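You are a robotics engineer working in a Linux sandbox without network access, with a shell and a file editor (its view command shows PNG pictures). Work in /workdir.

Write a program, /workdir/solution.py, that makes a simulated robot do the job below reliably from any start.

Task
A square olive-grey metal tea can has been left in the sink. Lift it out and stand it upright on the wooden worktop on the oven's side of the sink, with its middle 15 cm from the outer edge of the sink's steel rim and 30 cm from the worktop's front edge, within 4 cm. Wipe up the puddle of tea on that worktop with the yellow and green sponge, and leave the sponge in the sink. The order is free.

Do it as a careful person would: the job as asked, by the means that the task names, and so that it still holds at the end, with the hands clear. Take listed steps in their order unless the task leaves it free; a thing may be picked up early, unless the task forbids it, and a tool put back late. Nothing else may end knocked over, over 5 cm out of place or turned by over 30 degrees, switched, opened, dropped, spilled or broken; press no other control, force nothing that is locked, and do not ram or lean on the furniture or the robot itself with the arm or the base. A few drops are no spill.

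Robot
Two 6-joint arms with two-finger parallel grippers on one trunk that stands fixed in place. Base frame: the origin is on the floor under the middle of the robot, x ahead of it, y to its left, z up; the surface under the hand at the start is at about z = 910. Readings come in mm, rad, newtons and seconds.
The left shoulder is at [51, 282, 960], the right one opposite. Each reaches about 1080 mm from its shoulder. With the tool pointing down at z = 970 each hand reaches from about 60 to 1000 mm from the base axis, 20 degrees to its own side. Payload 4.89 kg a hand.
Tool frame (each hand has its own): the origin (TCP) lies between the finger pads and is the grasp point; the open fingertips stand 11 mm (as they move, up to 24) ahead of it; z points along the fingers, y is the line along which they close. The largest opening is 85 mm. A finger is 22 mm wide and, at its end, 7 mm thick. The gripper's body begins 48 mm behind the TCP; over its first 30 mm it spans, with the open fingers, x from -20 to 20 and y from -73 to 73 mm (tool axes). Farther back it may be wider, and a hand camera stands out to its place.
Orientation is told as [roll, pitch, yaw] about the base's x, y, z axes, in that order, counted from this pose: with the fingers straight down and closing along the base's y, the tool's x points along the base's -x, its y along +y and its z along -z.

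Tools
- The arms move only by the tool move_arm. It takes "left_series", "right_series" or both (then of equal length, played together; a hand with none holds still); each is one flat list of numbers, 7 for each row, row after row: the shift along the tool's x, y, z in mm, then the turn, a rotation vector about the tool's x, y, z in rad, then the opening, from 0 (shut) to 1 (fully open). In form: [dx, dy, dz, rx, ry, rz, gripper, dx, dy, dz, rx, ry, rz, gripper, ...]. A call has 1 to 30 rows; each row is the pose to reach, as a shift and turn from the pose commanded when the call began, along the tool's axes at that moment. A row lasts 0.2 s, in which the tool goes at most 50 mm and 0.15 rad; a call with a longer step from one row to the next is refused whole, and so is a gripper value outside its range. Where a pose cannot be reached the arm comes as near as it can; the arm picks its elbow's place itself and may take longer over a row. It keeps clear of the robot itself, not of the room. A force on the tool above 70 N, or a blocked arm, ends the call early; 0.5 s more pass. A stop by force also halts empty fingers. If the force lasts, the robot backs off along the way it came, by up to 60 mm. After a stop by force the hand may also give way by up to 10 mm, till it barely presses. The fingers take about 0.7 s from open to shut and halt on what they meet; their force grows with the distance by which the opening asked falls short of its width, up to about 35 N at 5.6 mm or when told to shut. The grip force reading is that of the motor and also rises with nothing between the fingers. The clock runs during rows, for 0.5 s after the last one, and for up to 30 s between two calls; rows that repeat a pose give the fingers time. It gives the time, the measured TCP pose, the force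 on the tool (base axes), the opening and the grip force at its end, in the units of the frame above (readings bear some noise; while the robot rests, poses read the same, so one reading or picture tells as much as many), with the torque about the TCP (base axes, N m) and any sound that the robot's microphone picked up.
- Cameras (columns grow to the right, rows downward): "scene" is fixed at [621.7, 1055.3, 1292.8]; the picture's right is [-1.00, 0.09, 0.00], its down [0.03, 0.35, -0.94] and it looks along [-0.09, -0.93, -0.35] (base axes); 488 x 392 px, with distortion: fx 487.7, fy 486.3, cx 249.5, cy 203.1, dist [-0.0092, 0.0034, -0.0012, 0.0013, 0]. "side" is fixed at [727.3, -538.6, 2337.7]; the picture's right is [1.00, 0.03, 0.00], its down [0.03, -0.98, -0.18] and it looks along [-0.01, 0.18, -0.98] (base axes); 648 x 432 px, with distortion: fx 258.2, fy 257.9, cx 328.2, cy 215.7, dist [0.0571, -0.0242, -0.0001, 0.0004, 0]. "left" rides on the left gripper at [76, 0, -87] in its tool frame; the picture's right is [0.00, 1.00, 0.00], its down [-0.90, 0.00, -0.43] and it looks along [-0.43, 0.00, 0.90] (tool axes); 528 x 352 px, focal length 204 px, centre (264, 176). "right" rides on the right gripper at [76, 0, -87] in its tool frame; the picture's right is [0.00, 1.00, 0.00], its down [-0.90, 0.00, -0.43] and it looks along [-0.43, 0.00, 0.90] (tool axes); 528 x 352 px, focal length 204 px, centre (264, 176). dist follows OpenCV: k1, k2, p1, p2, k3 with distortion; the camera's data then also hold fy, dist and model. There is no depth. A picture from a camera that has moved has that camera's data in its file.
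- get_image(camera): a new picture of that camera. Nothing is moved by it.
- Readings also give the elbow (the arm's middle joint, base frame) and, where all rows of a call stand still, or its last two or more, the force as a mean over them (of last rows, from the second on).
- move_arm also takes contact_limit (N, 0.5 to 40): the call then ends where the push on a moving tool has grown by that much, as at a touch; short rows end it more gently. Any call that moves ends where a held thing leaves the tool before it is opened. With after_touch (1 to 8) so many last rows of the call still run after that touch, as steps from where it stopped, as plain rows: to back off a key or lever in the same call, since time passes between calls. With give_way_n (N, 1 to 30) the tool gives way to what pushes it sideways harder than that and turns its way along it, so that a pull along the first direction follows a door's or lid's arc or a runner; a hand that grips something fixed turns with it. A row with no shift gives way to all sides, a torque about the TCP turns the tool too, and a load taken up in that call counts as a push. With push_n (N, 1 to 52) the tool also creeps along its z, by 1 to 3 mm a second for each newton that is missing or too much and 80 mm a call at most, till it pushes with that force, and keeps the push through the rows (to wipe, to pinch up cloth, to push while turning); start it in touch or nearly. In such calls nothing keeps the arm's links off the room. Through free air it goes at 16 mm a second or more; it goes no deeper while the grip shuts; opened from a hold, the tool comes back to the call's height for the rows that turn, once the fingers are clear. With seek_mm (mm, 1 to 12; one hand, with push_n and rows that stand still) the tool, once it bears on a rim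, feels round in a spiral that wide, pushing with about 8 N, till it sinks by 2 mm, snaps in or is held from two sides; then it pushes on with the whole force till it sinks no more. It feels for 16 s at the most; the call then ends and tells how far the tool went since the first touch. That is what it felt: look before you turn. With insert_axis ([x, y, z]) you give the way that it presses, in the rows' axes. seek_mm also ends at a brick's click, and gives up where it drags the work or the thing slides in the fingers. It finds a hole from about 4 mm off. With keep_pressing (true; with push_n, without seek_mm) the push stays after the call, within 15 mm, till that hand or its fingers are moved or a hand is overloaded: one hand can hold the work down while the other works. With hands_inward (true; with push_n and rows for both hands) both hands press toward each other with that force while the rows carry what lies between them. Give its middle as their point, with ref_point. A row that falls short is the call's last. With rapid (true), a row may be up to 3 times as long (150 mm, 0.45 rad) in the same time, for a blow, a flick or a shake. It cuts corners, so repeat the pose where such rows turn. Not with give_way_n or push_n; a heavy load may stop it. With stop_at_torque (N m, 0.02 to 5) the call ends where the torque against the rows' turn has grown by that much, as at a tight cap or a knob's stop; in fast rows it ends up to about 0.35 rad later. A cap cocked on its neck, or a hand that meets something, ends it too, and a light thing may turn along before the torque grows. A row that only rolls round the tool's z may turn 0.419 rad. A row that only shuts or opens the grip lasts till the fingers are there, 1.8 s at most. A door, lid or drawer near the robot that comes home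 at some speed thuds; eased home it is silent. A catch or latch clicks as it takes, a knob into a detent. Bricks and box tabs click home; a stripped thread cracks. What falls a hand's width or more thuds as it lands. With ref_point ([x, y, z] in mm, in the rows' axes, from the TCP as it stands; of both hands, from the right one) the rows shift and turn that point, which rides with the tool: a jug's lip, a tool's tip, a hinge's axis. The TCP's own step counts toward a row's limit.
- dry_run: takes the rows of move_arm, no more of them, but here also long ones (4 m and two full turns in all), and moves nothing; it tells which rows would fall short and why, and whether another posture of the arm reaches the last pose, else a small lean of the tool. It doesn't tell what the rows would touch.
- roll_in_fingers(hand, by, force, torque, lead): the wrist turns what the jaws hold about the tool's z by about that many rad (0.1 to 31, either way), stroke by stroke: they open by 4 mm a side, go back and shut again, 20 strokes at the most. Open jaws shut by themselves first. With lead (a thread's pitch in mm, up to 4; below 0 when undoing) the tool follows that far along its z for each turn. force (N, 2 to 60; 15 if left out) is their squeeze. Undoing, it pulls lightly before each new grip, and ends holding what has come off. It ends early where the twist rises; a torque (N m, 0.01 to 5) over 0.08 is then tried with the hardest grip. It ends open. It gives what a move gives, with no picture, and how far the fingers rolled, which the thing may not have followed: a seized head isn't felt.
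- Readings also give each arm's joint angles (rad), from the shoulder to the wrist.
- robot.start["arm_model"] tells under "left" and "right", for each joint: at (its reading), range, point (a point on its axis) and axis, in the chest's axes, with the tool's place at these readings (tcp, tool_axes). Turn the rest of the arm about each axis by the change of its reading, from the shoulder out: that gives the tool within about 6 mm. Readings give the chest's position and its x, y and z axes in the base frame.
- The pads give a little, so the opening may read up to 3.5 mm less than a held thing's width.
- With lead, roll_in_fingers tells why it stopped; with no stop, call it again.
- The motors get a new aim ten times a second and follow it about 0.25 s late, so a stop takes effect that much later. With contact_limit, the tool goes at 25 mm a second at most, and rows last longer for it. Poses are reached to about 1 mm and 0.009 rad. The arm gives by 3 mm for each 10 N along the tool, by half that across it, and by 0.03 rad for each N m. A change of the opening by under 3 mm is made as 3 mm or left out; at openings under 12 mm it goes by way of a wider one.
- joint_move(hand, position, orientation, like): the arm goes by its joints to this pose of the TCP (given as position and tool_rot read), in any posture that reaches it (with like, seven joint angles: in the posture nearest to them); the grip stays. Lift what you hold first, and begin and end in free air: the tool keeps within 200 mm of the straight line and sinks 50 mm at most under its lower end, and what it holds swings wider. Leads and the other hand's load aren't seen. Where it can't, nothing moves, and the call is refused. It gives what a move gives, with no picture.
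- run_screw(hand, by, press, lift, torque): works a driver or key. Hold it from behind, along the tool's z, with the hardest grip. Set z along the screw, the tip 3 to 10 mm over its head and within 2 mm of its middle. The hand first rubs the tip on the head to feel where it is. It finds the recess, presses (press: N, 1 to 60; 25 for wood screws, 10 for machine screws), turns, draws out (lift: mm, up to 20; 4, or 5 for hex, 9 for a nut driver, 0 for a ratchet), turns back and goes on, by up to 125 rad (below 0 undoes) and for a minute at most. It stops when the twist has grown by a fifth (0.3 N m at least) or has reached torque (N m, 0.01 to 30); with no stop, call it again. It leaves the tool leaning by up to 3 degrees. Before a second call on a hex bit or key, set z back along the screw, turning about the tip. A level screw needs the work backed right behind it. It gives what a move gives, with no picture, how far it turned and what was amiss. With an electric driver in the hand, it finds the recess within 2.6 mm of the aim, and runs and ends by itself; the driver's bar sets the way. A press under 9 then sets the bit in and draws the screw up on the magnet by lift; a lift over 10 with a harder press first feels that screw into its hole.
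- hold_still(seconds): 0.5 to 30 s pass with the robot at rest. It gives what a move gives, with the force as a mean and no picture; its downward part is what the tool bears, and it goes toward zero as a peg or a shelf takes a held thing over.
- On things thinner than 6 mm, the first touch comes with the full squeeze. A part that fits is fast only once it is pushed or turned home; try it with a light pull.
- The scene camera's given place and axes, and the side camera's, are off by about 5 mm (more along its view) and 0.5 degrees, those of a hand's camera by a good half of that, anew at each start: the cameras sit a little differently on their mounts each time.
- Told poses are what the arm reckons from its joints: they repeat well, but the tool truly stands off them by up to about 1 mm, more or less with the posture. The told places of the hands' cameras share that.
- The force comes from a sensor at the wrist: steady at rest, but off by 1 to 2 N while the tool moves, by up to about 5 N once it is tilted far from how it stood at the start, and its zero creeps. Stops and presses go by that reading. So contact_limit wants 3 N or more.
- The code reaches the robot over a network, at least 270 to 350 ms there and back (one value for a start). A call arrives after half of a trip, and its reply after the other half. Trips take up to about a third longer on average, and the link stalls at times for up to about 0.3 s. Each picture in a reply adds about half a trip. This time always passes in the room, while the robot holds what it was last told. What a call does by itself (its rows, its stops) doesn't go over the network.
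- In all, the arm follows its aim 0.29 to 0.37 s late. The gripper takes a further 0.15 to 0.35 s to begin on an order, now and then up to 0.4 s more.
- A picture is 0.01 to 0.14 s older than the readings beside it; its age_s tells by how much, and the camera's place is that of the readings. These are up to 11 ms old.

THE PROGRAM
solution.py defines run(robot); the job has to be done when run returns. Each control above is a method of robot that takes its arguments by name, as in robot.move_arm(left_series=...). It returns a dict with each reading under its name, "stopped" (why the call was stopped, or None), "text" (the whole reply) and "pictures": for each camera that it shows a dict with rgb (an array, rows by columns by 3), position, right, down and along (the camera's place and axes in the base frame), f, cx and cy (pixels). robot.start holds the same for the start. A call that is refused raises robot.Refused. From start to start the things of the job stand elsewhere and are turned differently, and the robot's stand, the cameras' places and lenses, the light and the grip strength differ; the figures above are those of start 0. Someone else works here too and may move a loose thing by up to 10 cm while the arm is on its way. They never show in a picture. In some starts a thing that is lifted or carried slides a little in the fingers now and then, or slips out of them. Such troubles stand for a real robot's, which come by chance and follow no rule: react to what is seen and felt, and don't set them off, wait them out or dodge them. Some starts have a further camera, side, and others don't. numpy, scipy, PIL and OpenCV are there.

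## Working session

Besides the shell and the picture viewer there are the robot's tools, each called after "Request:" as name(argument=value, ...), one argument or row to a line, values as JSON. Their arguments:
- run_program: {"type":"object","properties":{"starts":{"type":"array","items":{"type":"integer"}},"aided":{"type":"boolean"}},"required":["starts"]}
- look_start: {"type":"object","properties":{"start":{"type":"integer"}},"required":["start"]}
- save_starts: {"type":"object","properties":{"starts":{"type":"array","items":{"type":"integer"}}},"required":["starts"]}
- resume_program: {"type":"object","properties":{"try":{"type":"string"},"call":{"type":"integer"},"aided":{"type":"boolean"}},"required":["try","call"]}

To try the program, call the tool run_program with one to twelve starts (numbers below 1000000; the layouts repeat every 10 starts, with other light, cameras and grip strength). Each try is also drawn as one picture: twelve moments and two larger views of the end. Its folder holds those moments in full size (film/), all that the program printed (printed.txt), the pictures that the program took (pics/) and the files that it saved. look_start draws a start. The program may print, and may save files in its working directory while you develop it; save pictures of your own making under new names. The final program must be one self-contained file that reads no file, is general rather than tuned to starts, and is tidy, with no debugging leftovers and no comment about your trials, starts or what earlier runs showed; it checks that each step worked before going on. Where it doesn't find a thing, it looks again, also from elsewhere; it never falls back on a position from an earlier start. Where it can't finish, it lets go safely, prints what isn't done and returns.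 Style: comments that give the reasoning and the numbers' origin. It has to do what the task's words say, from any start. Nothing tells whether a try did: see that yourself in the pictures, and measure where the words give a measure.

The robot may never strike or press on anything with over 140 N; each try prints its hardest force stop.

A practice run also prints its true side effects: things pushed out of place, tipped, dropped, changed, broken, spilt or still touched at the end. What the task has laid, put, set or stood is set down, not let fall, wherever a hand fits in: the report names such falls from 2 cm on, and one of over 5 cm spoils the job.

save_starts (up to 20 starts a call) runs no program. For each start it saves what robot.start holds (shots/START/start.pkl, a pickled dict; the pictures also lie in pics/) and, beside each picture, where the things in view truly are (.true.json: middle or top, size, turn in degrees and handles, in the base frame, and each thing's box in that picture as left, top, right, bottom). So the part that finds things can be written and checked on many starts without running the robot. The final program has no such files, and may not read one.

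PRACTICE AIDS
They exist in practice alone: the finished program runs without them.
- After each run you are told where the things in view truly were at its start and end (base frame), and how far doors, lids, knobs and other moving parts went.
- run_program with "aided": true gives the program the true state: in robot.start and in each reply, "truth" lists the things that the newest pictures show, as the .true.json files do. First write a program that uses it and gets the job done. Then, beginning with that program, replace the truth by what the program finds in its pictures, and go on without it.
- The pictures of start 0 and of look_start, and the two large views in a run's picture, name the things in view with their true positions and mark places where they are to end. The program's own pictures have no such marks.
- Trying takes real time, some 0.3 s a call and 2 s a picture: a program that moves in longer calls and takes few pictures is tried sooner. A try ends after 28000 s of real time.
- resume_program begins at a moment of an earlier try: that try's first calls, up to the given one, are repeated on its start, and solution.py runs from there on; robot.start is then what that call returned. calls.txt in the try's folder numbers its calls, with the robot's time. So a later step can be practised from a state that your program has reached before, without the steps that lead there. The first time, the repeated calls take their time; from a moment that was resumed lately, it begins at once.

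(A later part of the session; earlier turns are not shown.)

View /workdir/dev/m0.png

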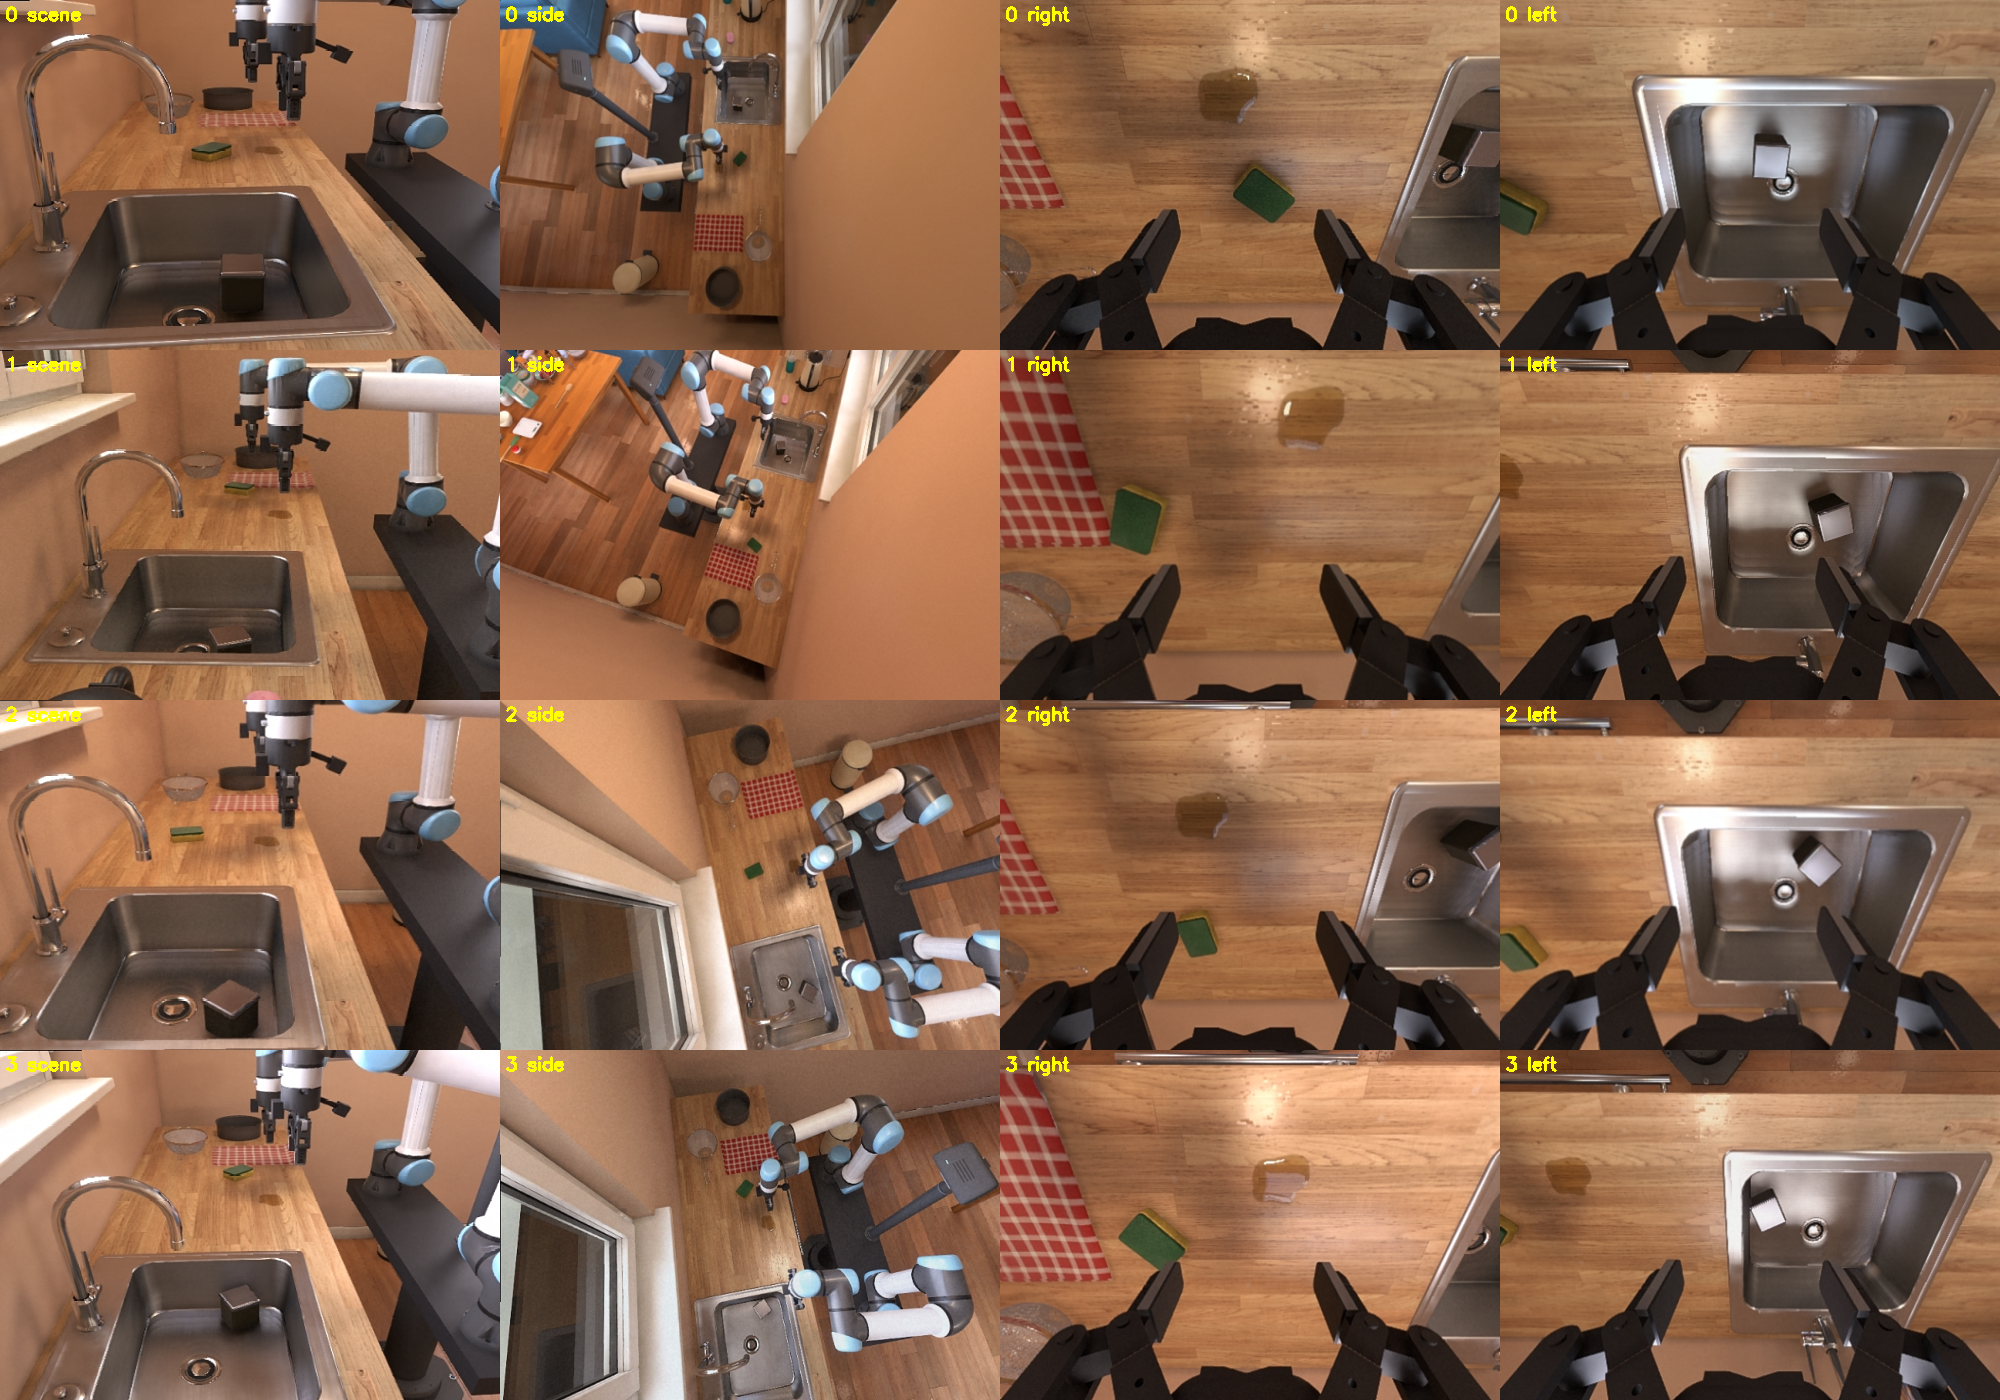

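View /workdir/dev/m1.png

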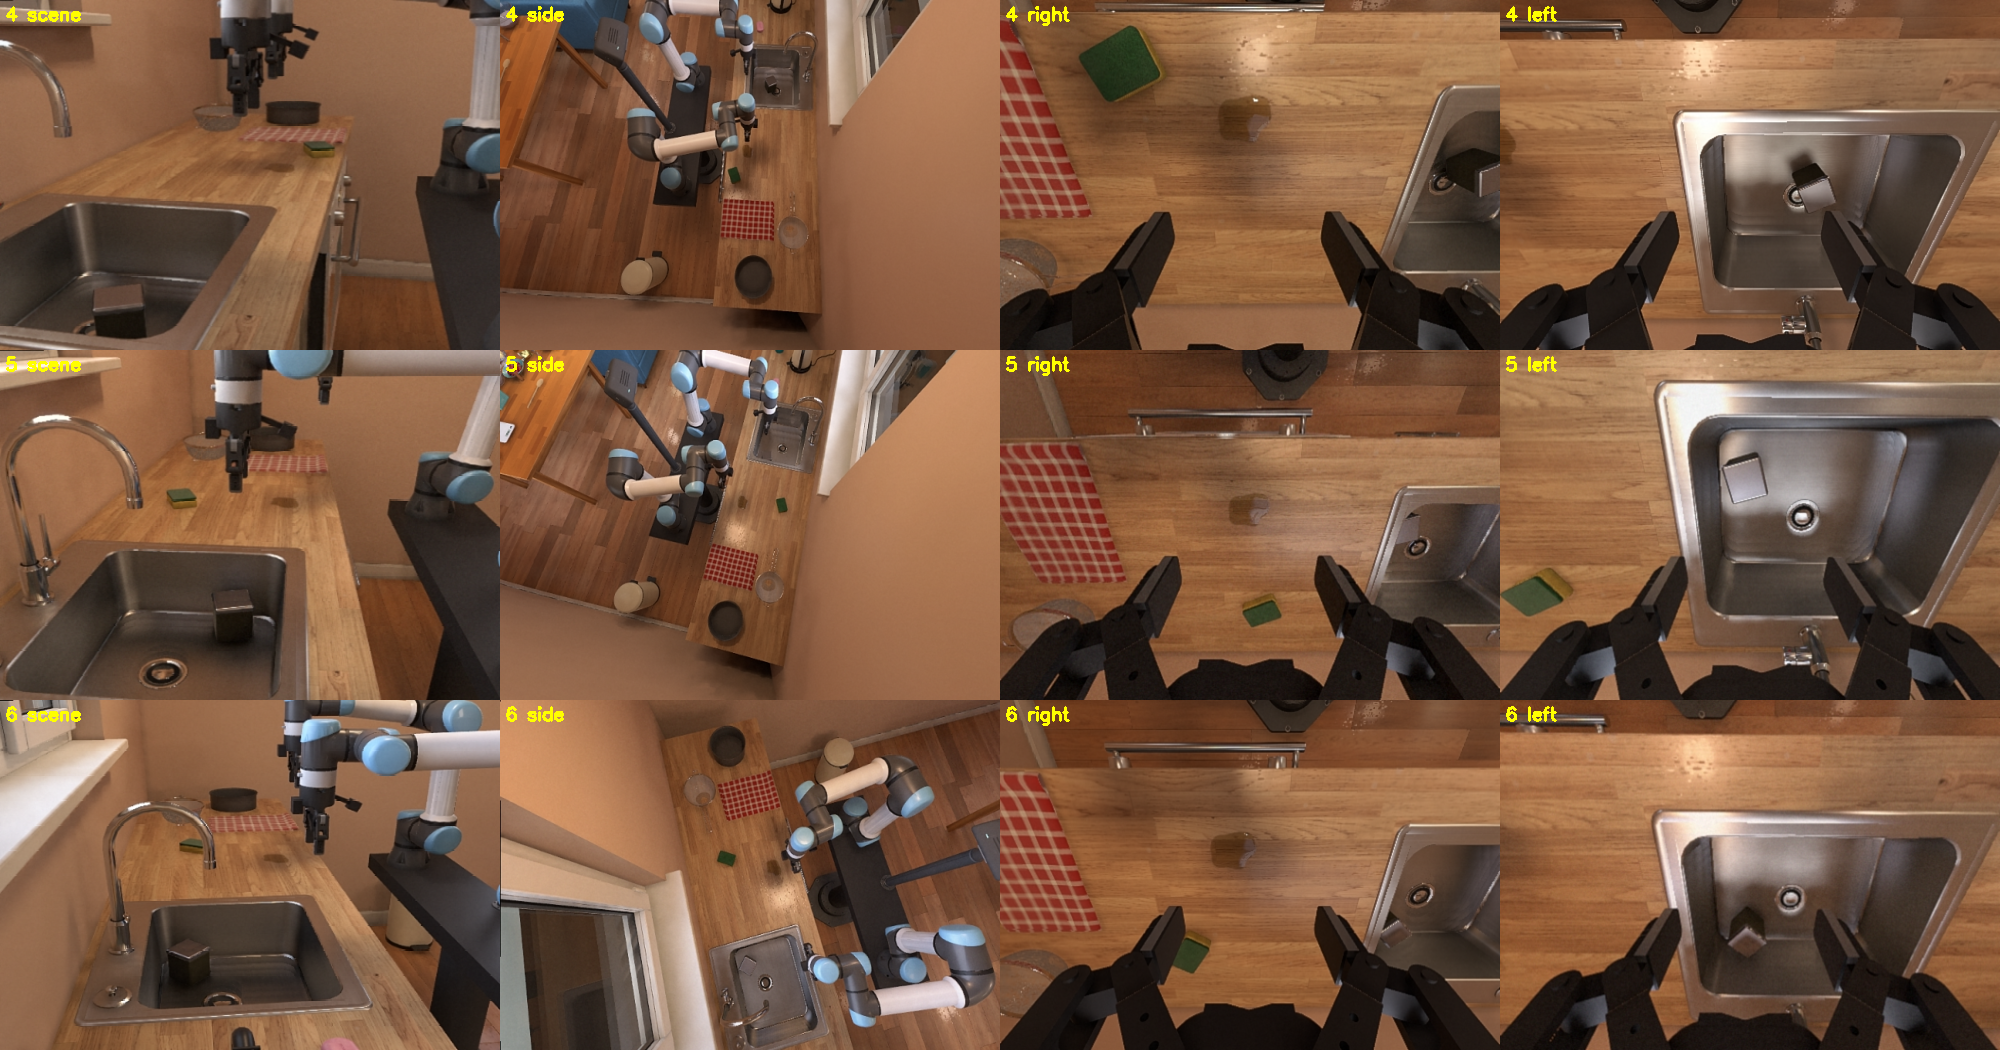

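View /workdir/dev/m2.png

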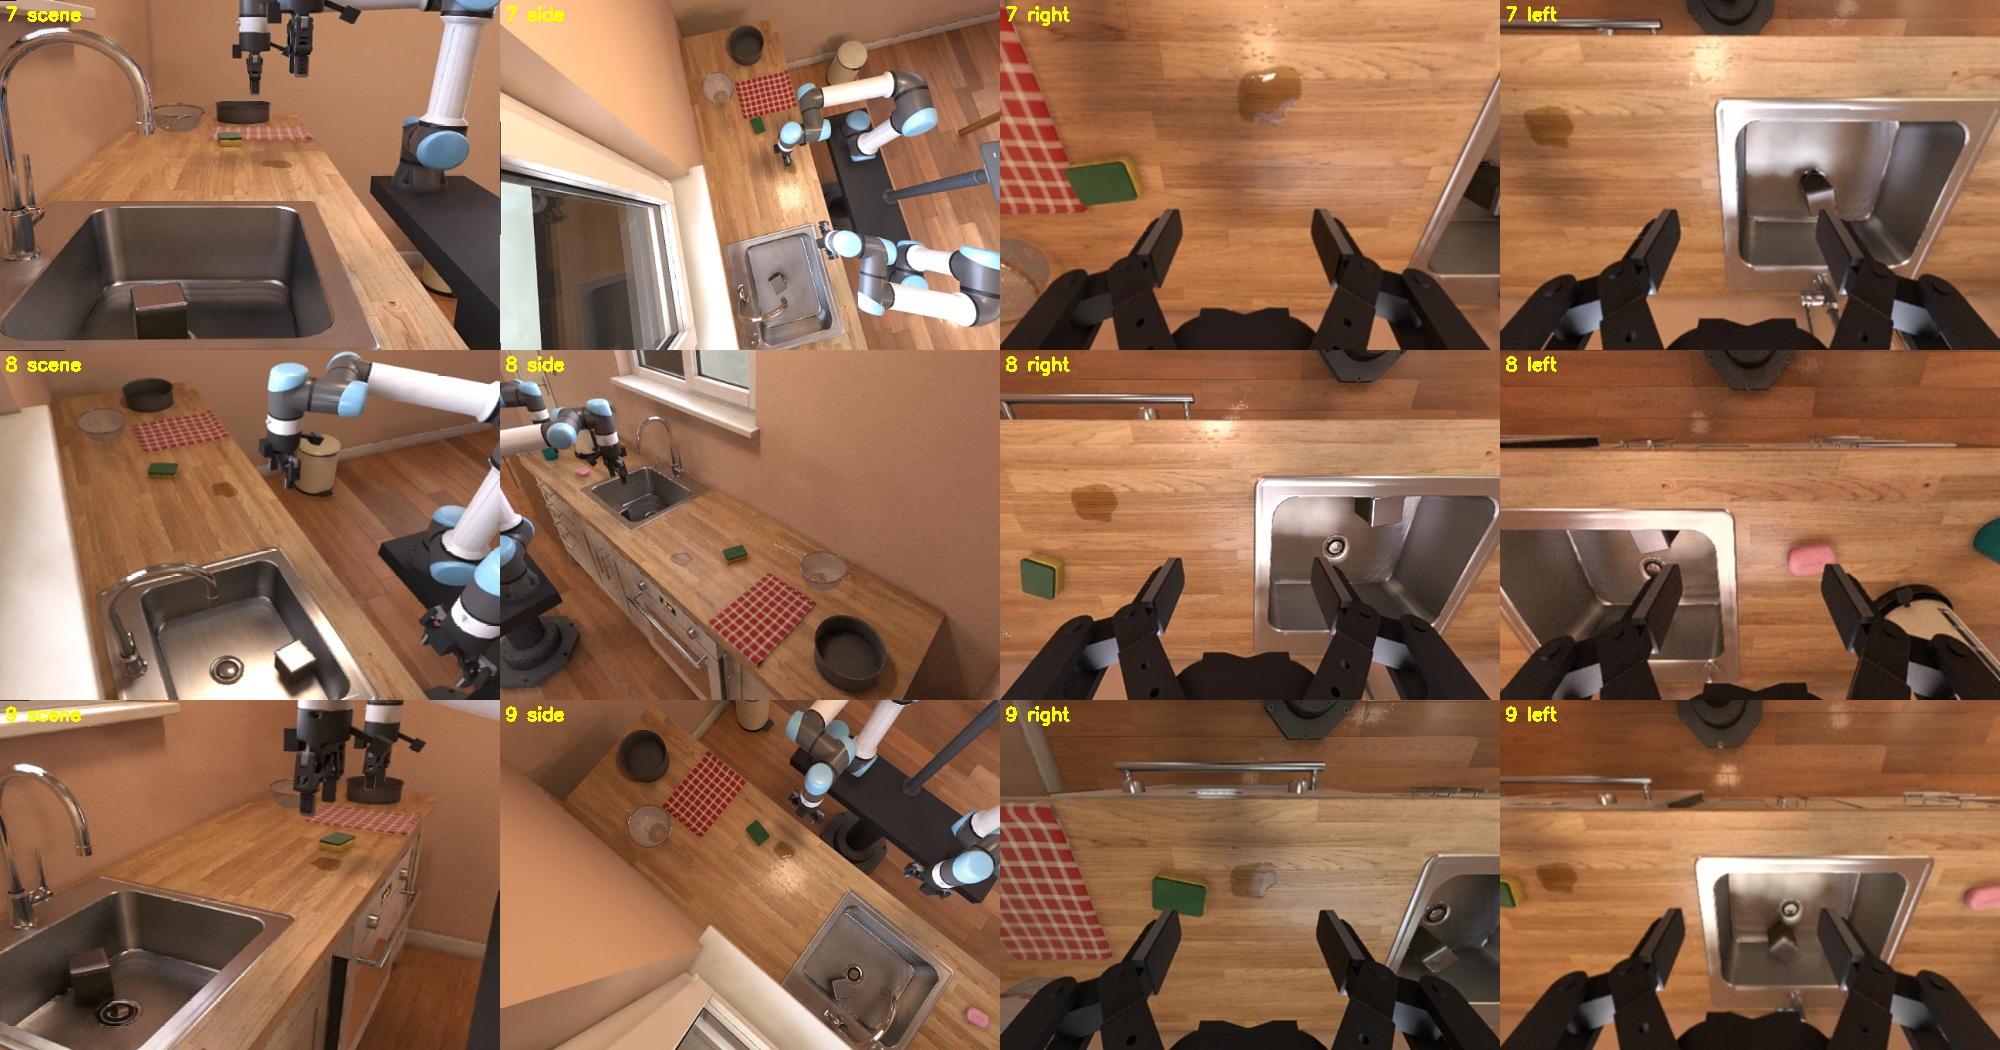

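```bash
cd /workdir; cat > dev/crop.py <<'E'
import pickle,sys,cv2,numpy as np,json
tiles=[]
for i in range(10):
  for c in ('scene','left'):
    if i==8 and c=='left': c='right'
    s=pickle.load(open(f'shots/{i}/start.pkl','rb'))
    T={t['name']:t for t in json.load(open(f'shots/{i}/pics/000_{c}.true.json'))['things']}
    im=s['pictures'][c]['rgb']
    if 'olive tea tin' in T and 'box' in T['olive tea tin']:
        l,t,r,b=T['olive tea tin']['box']
        w=max(r-l,b-t)*1.5
        cr=cv2.getRectSubPix(im,(int(w),int(w)),((l+r)/2,(t+b)/2))
        cr=cv2.resize(cr,(360,360),interpolation=cv2.INTER_CUBIC)
    else: cr=np.zeros((360,360,3),np.uint8)
    cv2.putText(cr,f'{i} {c}',(5,20),0,.6,(255,255,0),2);tiles.append(cr)
cv2.imwrite('dev/c.png',np.vstack([np.hstack(tiles[k:k+5]) for k in range(0,20,5)])[...,::-1])
E
python3 dev/crop.py; python3 -c "
import cv2,scipy,numpy;print(cv2.__version__,scipy.__version__,numpy.__version__)"; python3 - <<'E'
import pickle
for i in range(20):
    s=pickle.load(open(f'/workdir/shots/{i}/start.pkl','rb'))
    print(i,[(c,p['rgb'].shape[:2],p['f'],p.get('dist') is not None) for c,p in s['pictures'].items()], s['left_joint angles'], s['right_joint angles'])
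E
```

```text
4.12.0 1.16.1 2.3.5
0 [('scene', (392, 488), 487.7, True), ('right', (352, 528), 204.4, False), ('left', (352, 528), 204.4, False), ('side', (432, 648), 258.2, True)] [0.065, -0.105, 0.0, 1.691, 1.587, 1.571, 0.065] [0.168, -0.003, 0.0, 1.581, 1.578, 1.571, 0.168]
1 [('scene', (392, 488), 534.1, True), ('right', (352, 528), 204.4, False), ('left', (352, 528), 204.4, False), ('side', (432, 648), 251.2, True)] [0.178, 0.007, 0.0, 1.539, 1.545, 1.571, 0.178] [-0.066, 0.117, 0.0, 1.475, 1.592, 1.571, -0.066]
2 [('scene', (392, 488), 447.7, True), ('right', (352, 528), 204.4, False), ('left', (352, 528), 204.4, False), ('side', (432, 648), 328.7, True)] [0.094, -0.075, 0.0, 1.595, 1.52, 1.571, 0.094] [0.255, 0.089, 0.0, 1.4, 1.489, 1.569, 0.253]
3 [('scene', (392, 488), 427.4, True), ('right', (352, 528), 204.4, False), ('left', (352, 528), 204.4, False), ('side', (432, 648), 330.8, True)] [0.105, -0.044, 0.0, 1.396, 1.351, 1.571, 0.105] [0.201, 0.03, 0.0, 1.571, 1.6, 1.569, 0.201]
4 [('scene', (392, 488), 534.1, True), ('right', (352, 528), 204.4, False), ('left', (352, 528), 204.4, False), ('side', (432, 648), 276.7, True)] [0.066, -0.103, 0.0, 1.649, 1.545, 1.571, 0.066] [0.213, 0.045, 0.0, 1.443, 1.491, 1.571, 0.213]
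5 [('scene', (392, 488), 476.4, True), ('right', (352, 528), 204.4, False), ('left', (352, 528), 204.4, False), ('side', (432, 648), 261.4, True)] [0.042, 0.117, 0.0, 1.485, 1.602, 1.571, 0.04] [0.248, -0.141, 0.0, 1.482, 1.342, 1.571, 0.246]
6 [('scene', (392, 488), 534.1, True), ('right', (352, 528), 204.4, False), ('left', (352, 528), 204.4, False), ('side', (432, 648), 328.3, True)] [0.105, 0.047, 0.0, 1.571, 1.62, 1.569, 0.106] [0.171, 0.009, 0.0, 1.436, 1.443, 1.571, 0.171]
7 [('scene', (392, 488), 527.6, True), ('right', (352, 528), 204.4, False), ('left', (352, 528), 204.4, False), ('side', (432, 648), 326.0, True)] [0.415, 0.03, 0.0, 1.395, 1.426, 1.573, 0.415] [-0.07, -0.079, 0.0, 1.705, 1.627, 1.571, -0.072]
8 [('scene', (392, 488), 441.7, True), ('right', (352, 528), 204.4, False), ('left', (352, 528), 204.4, False), ('side', (432, 648), 422.7, True)] [0.569, 0.202, 0.0, 1.34, 1.543, 1.571, 0.569] [-0.611, -0.049, 0.0, 1.508, 1.461, 1.571, -0.611]
9 [('scene', (392, 488), 508.4, True), ('right', (352, 528), 204.4, False), ('left', (352, 528), 204.4, False), ('side', (432, 648), 423.3, True)] [0.307, -0.08, 0.0, 1.442, 1.361, 1.569, 0.307] [-0.026, -0.187, 0.0, 1.703, 1.515, 1.571, -0.026]
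10 [('scene', (392, 488), 505.1, True), ('right', (352, 528), 204.4, False), ('left', (352, 528), 204.4, False), ('side', (432, 648), 430.2, True)] [-0.023, 0.136, 0.0, 1.389, 1.525, 1.571, -0.023] [0.099, -0.058, 0.0, 1.452, 1.396, 1.571, 0.101]
11 [('scene', (392, 488), 534.1, True), ('right', (352, 528), 204.4, False), ('left', (352, 528), 204.4, False), ('side', (432, 648), 424.3, True)] [0.271, -0.122, 0.0, 1.478, 1.358, 1.571, 0.271] [0.066, -0.103, 0.0, 1.637, 1.534, 1.571, 0.066]
12 [('scene', (392, 488), 487.3, True), ('right', (352, 528), 204.4, False), ('left', (352, 528), 204.4, False), ('side', (432, 648), 275.5, True)] [0.131, -0.04, 0.0, 1.546, 1.508, 1.571, 0.129] [0.337, -0.061, 0.0, 1.506, 1.445, 1.571, 0.335]
13 [('scene', (392, 488), 453.6, True), ('right', (352, 528), 204.4, False), ('left', (352, 528), 204.4, False), ('side', (432, 648), 269.1, True)] [-0.049, 0.138, 0.0, 1.388, 1.527, 1.571, -0.049] [0.302, 0.138, 0.0, 1.391, 1.529, 1.571, 0.302]
14 [('scene', (392, 488), 494.0, True), ('right', (352, 528), 204.4, False), ('left', (352, 528), 204.4, False), ('side', (432, 648), 288.0, True)] [0.12, -0.042, 0.0, 1.48, 1.436, 1.571, 0.12] [0.4, 0.014, 0.0, 1.401, 1.415, 1.571, 0.398]
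15 [('scene', (392, 488), 469.4, True), ('right', (352, 528), 204.4, False), ('left', (352, 528), 204.4, False), ('side', (432, 648), 492.1, True)] [0.049, -0.12, 0.0, 1.74, 1.618, 1.571, 0.049] [0.497, -0.119, 0.0, 1.464, 1.346, 1.571, 0.497]
16 [('scene', (392, 488), 457.7, True), ('right', (352, 528), 204.4, False), ('left', (352, 528), 204.4, False), ('side', (432, 648), 337.9, True)] [0.183, 0.021, 0.0, 1.407, 1.428, 1.571, 0.183] [0.082, 0.201, 0.0, 1.386, 1.587, 1.571, 0.082]
17 [('scene', (392, 488), 521.4, True), ('right', (352, 528), 204.4, False), ('left', (352, 528), 204.4, False), ('side', (432, 648), 255.8, True)] [0.18, 0.014, 0.0, 1.442, 1.456, 1.571, 0.18] [-0.017, 0.082, 0.0, 1.401, 1.485, 1.571, -0.017]
18 [('scene', (392, 488), 534.1, True), ('right', (352, 528), 204.4, False), ('left', (352, 528), 204.4, False), ('side', (432, 648), 316.0, True)] [0.648, 0.302, 0.0, 1.183, 1.484, 1.571, 0.649] [-0.571, -0.169, 0.0, 1.623, 1.454, 1.571, -0.569]
19 [('scene', (392, 488), 486.4, True), ('right', (352, 528), 204.4, False), ('left', (352, 528), 204.4, False), ('side', (432, 648), 254.1, True)] [0.302, -0.094, 0.0, 1.503, 1.41, 1.569, 0.304] [0.136, -0.035, 0.0, 1.649, 1.614, 1.571, 0.134]
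```

View /workdir/dev/c.png

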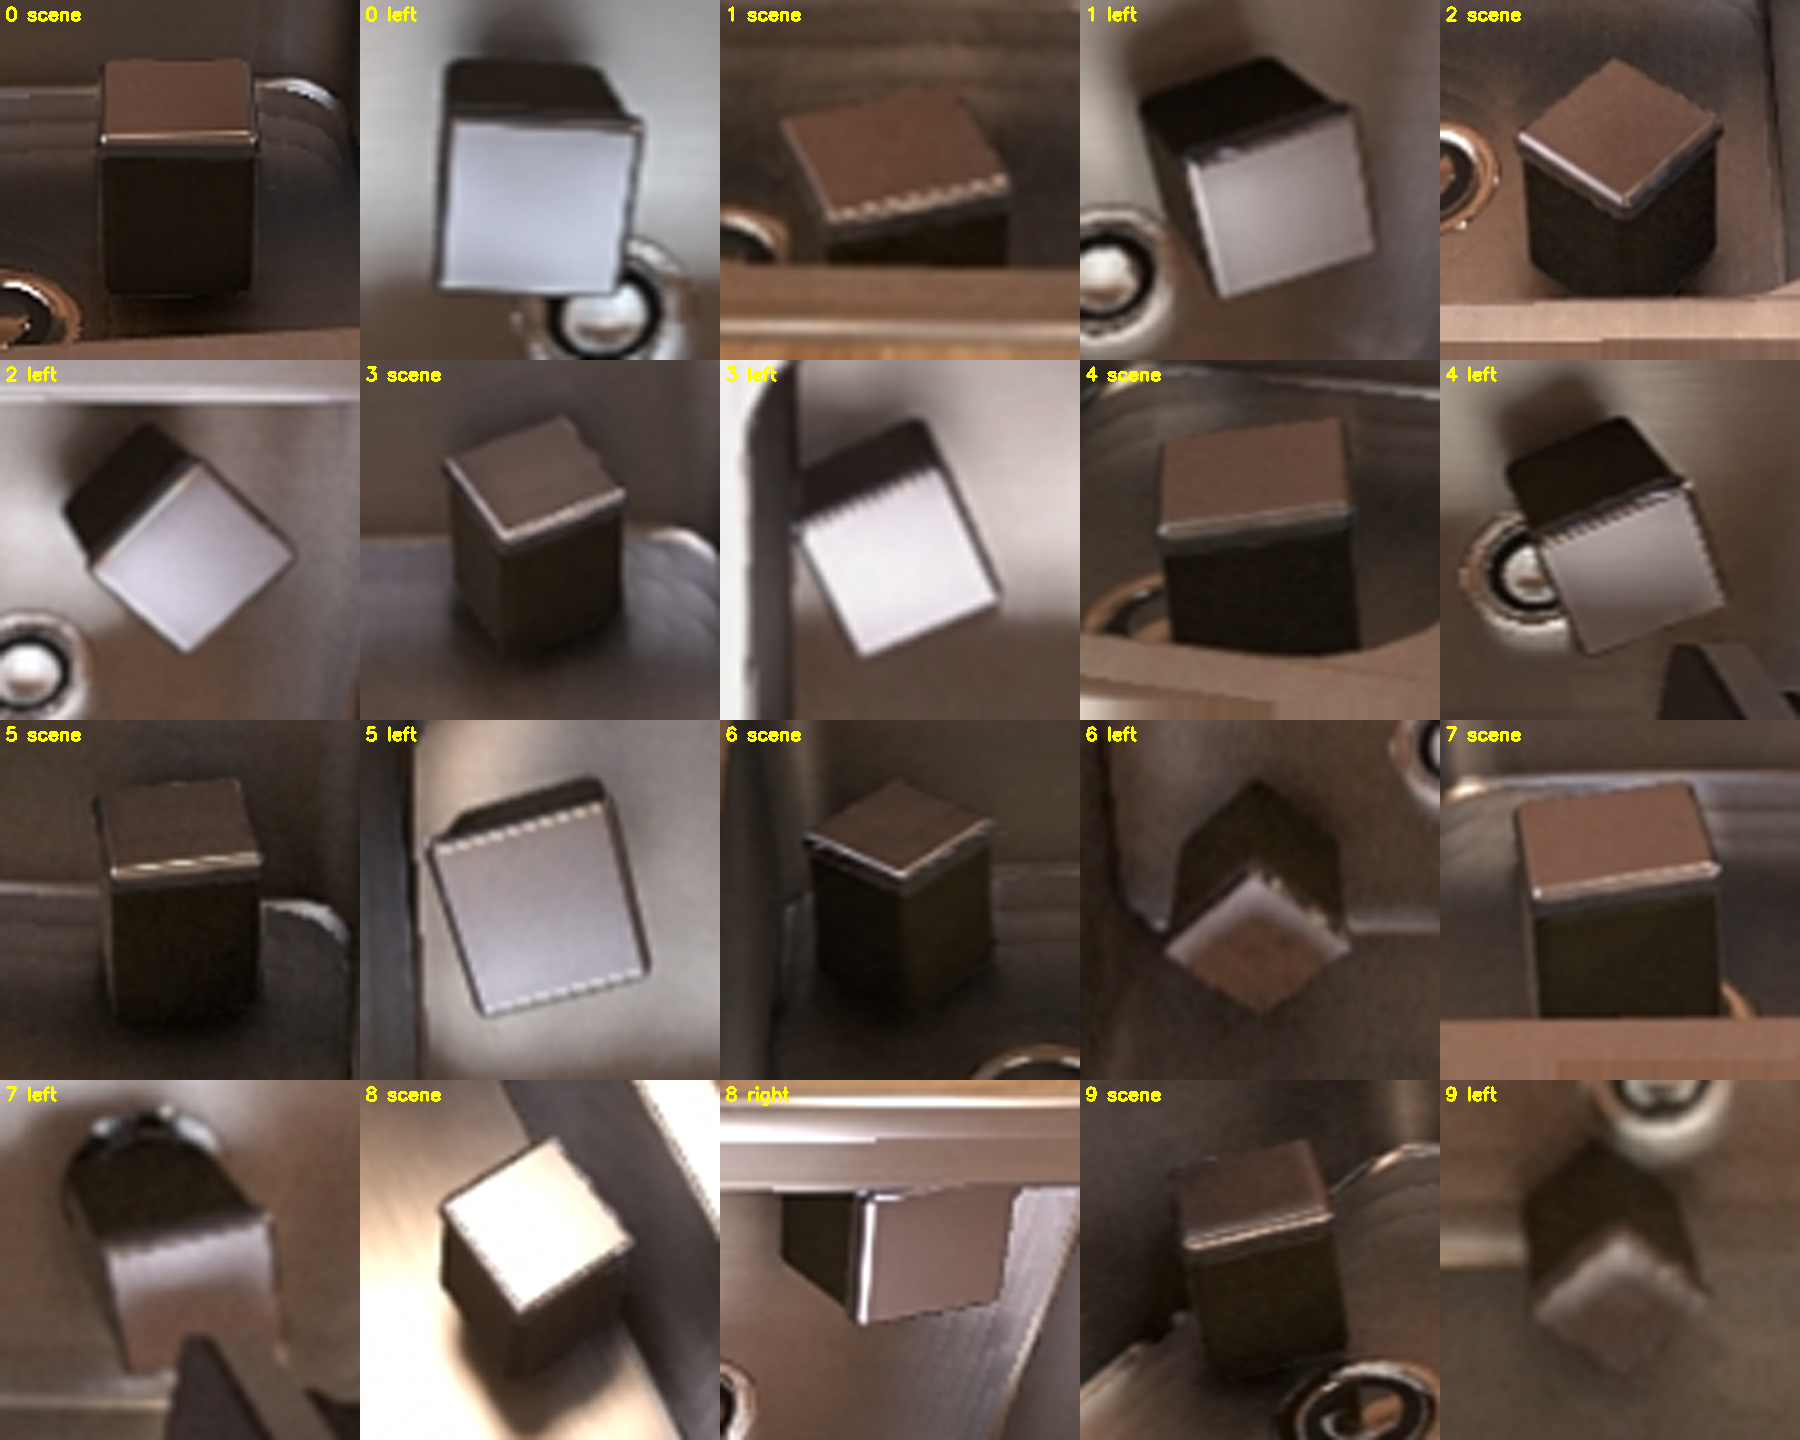

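```bash
cd /workdir; cat > dev/util.py <<'E'
import pickle,sys,cv2,numpy as np,json,glob
def project(cam,P):
    P=np.asarray(P,float); d=P-np.asarray(cam['position'])
    z=d@np.asarray(cam['along']); x=d@np.asarray(cam['right'])/z; y=d@np.asarray(cam['down'])/z
    if cam.get('dist') is not None:
        k1,k2,p1,p2,k3=cam['dist']; r2=x*x+y*y; g=1+r2*(k1+r2*(k2+r2*k3))
        x,y=x*g+2*p1*x*y+p2*(r2+2*x*x), y*g+p1*(r2+2*y*y)+2*p2*x*y
    uv=np.stack([cam['cx']+cam['f']*x,cam['cy']+cam.get('fy',cam['f'])*y],-1)
    uv[z<=1]=-1e4
    return uv
def ortho(cam,x0,x1,y0,y1,z,res=1.0):
    xs=np.arange(x0,x1,res); ys=np.arange(y0,y1,res)
    X,Y=np.meshgrid(xs,ys,indexing='ij')
    uv=project(cam,np.stack([X,Y,np.full_like(X,z)],-1)).astype(np.float32)
    return cv2.remap(cam['rgb'],uv[...,0],uv[...,1],cv2.INTER_CUBIC)
def load(i):
    s=pickle.load(open(f'/workdir/shots/{i}/start.pkl','rb'))
    T={}
    for f in glob.glob(f'/workdir/shots/{i}/pics/*.true.json'):
        for t in json.load(open(f))['things']: T[t['name']]=t
    return s,T
def save(n,im): cv2.imwrite(n,np.ascontiguousarray(im[...,::-1]))
E
cat > dev/o1.py <<'E'
from util import *
tiles=[]
for i,c in ((2,'left'),(3,'left'),(6,'left'),(13,'left'),(8,'right'),(4,'left')):
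    s,T=load(i); sx,sy,_=T['sink bowl inside']['top']
    im=ortho(s['pictures'][c],sx-350,sx+350,sy-320,sy+320,912).copy()
    for k in range(-300,301,50):
        cv2.line(im,(320+k,0),(320+k,10),(0,255,0));cv2.line(im,(0,350+k),(10,350+k),(0,255,0))
    cv2.rectangle(im,(320-218,350-173),(320+218,350+173),(0,255,0))
    cv2.rectangle(im,(320-270,350-213),(320+270,350+277),(255,0,0))
    cv2.line(im,(0,350-313),(640,350-313),(0,0,255))
    tiles.append(im)
save('c.png',np.vstack([np.hstack(tiles[:3]),np.hstack(tiles[3:])]))
E
cd dev; python3 o1.py
```

```text
(no output)
```

View /workdir/dev/c.png

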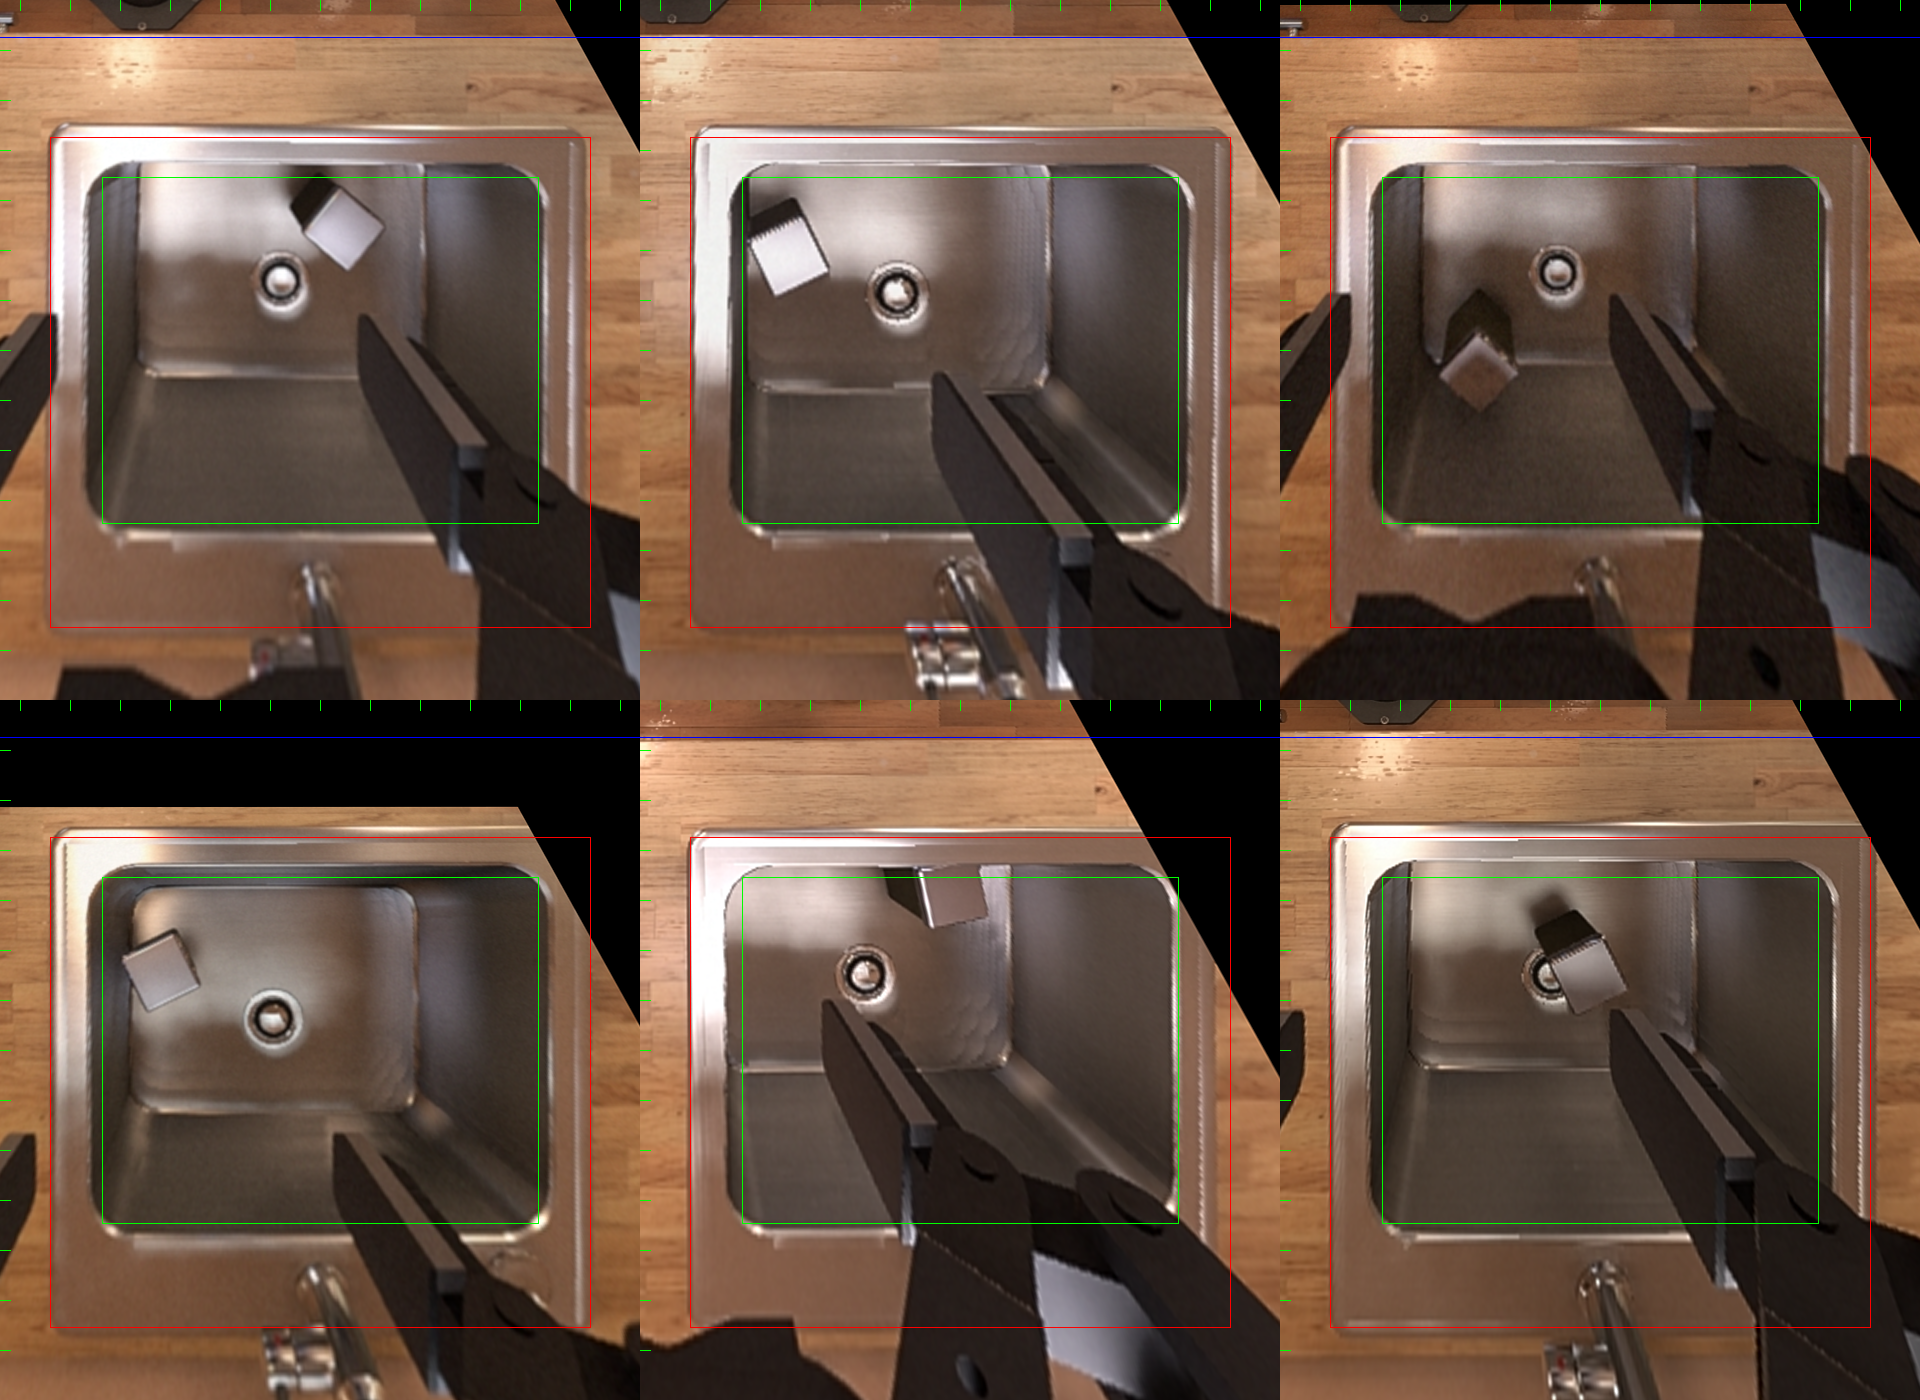

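Request:
look_start(
  start=8,
)

```text
clock: 0.0
left_position: [475.0, -3.4, 1145.4]
left_tool_rot: [0.0, -0.002, 0.002]
left_ft_force: [0.0, 0.0, 0.0]
left_ft_torque: [0.0, 0.0, 0.0]
left_width: 85.3
left_grasp_force: 0.2
left_joint angles: [0.569, 0.202, 0.0, 1.34, 1.543, 1.571, 0.569]
left_elbow: [128.0, 368.0, 1376.0]
right_position: [521.7, -579.5, 1186.7]
right_tool_rot: [-0.002, -0.004, 0.0]
right_ft_force: [0.0, 0.0, 0.0]
right_ft_torque: [0.0, 0.0, 0.0]
right_width: 85.3
right_grasp_force: 0.0
right_joint angles: [-0.611, -0.049, 0.0, 1.508, 1.461, 1.571, -0.611]
right_elbow: [47.0, -402.0, 1384.2]
chest position: [0.1, 0.1, 960.1]
chest axes: [[1.0, 0.0004, 0.0], [-0.0004, 1.0, 0.0], [0.0, 0.0, 1.0]]
pictures: runs/002_start8/pics/000_scene.png, runs/002_start8/pics/000_right.png, runs/002_start8/pics/000_left.png, runs/002_start8/pics/000_side.png
```

View /workdir/runs/002_start8/pics/000_side.png

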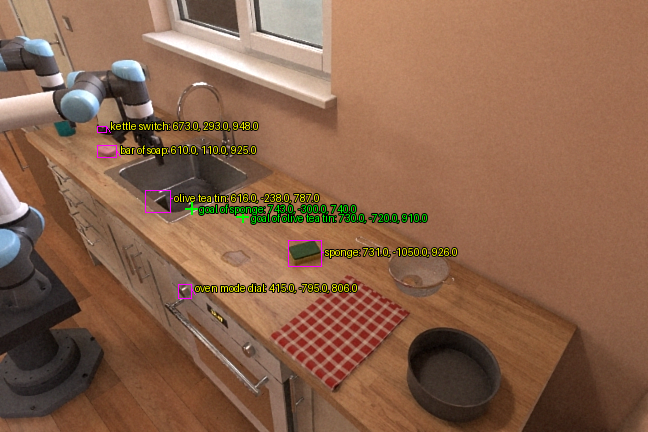

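```bash
cd /workdir/dev; cat > o2.py <<'E'
from util import *
tiles=[]
for i in (0,1,2,5,7,9):
    s,T=load(i); sx,sy,_=T['sink bowl inside']['top']
    cam=s['pictures']['scene']
    xs=np.arange(sx-50,sx+330,1.); zs=np.arange(1330,880,-1.)
    Z,X=np.meshgrid(zs,xs,indexing='ij')
    uv=project(cam,np.stack([X,np.full_like(X,sy),Z],-1)).astype(np.float32)
    im=cv2.remap(cam['rgb'],uv[...,0],uv[...,1],cv2.INTER_CUBIC)
    for k in range(0,330,50): cv2.line(im,(50+k,0),(50+k,450),(0,255,0)); cv2.putText(im,str(k),(50+k,440),0,.4,(255,255,0))
    for k in range(900,1330,50): cv2.line(im,(0,1330-k),(380,1330-k),(0,255,0)); cv2.putText(im,str(k),(0,1330-k),0,.4,(255,255,0))
    tiles.append(im)
save('c.png',np.vstack([np.hstack(tiles[:3]),np.hstack(tiles[3:])]))
E
python3 o2.py
```

```text
(no output)
```

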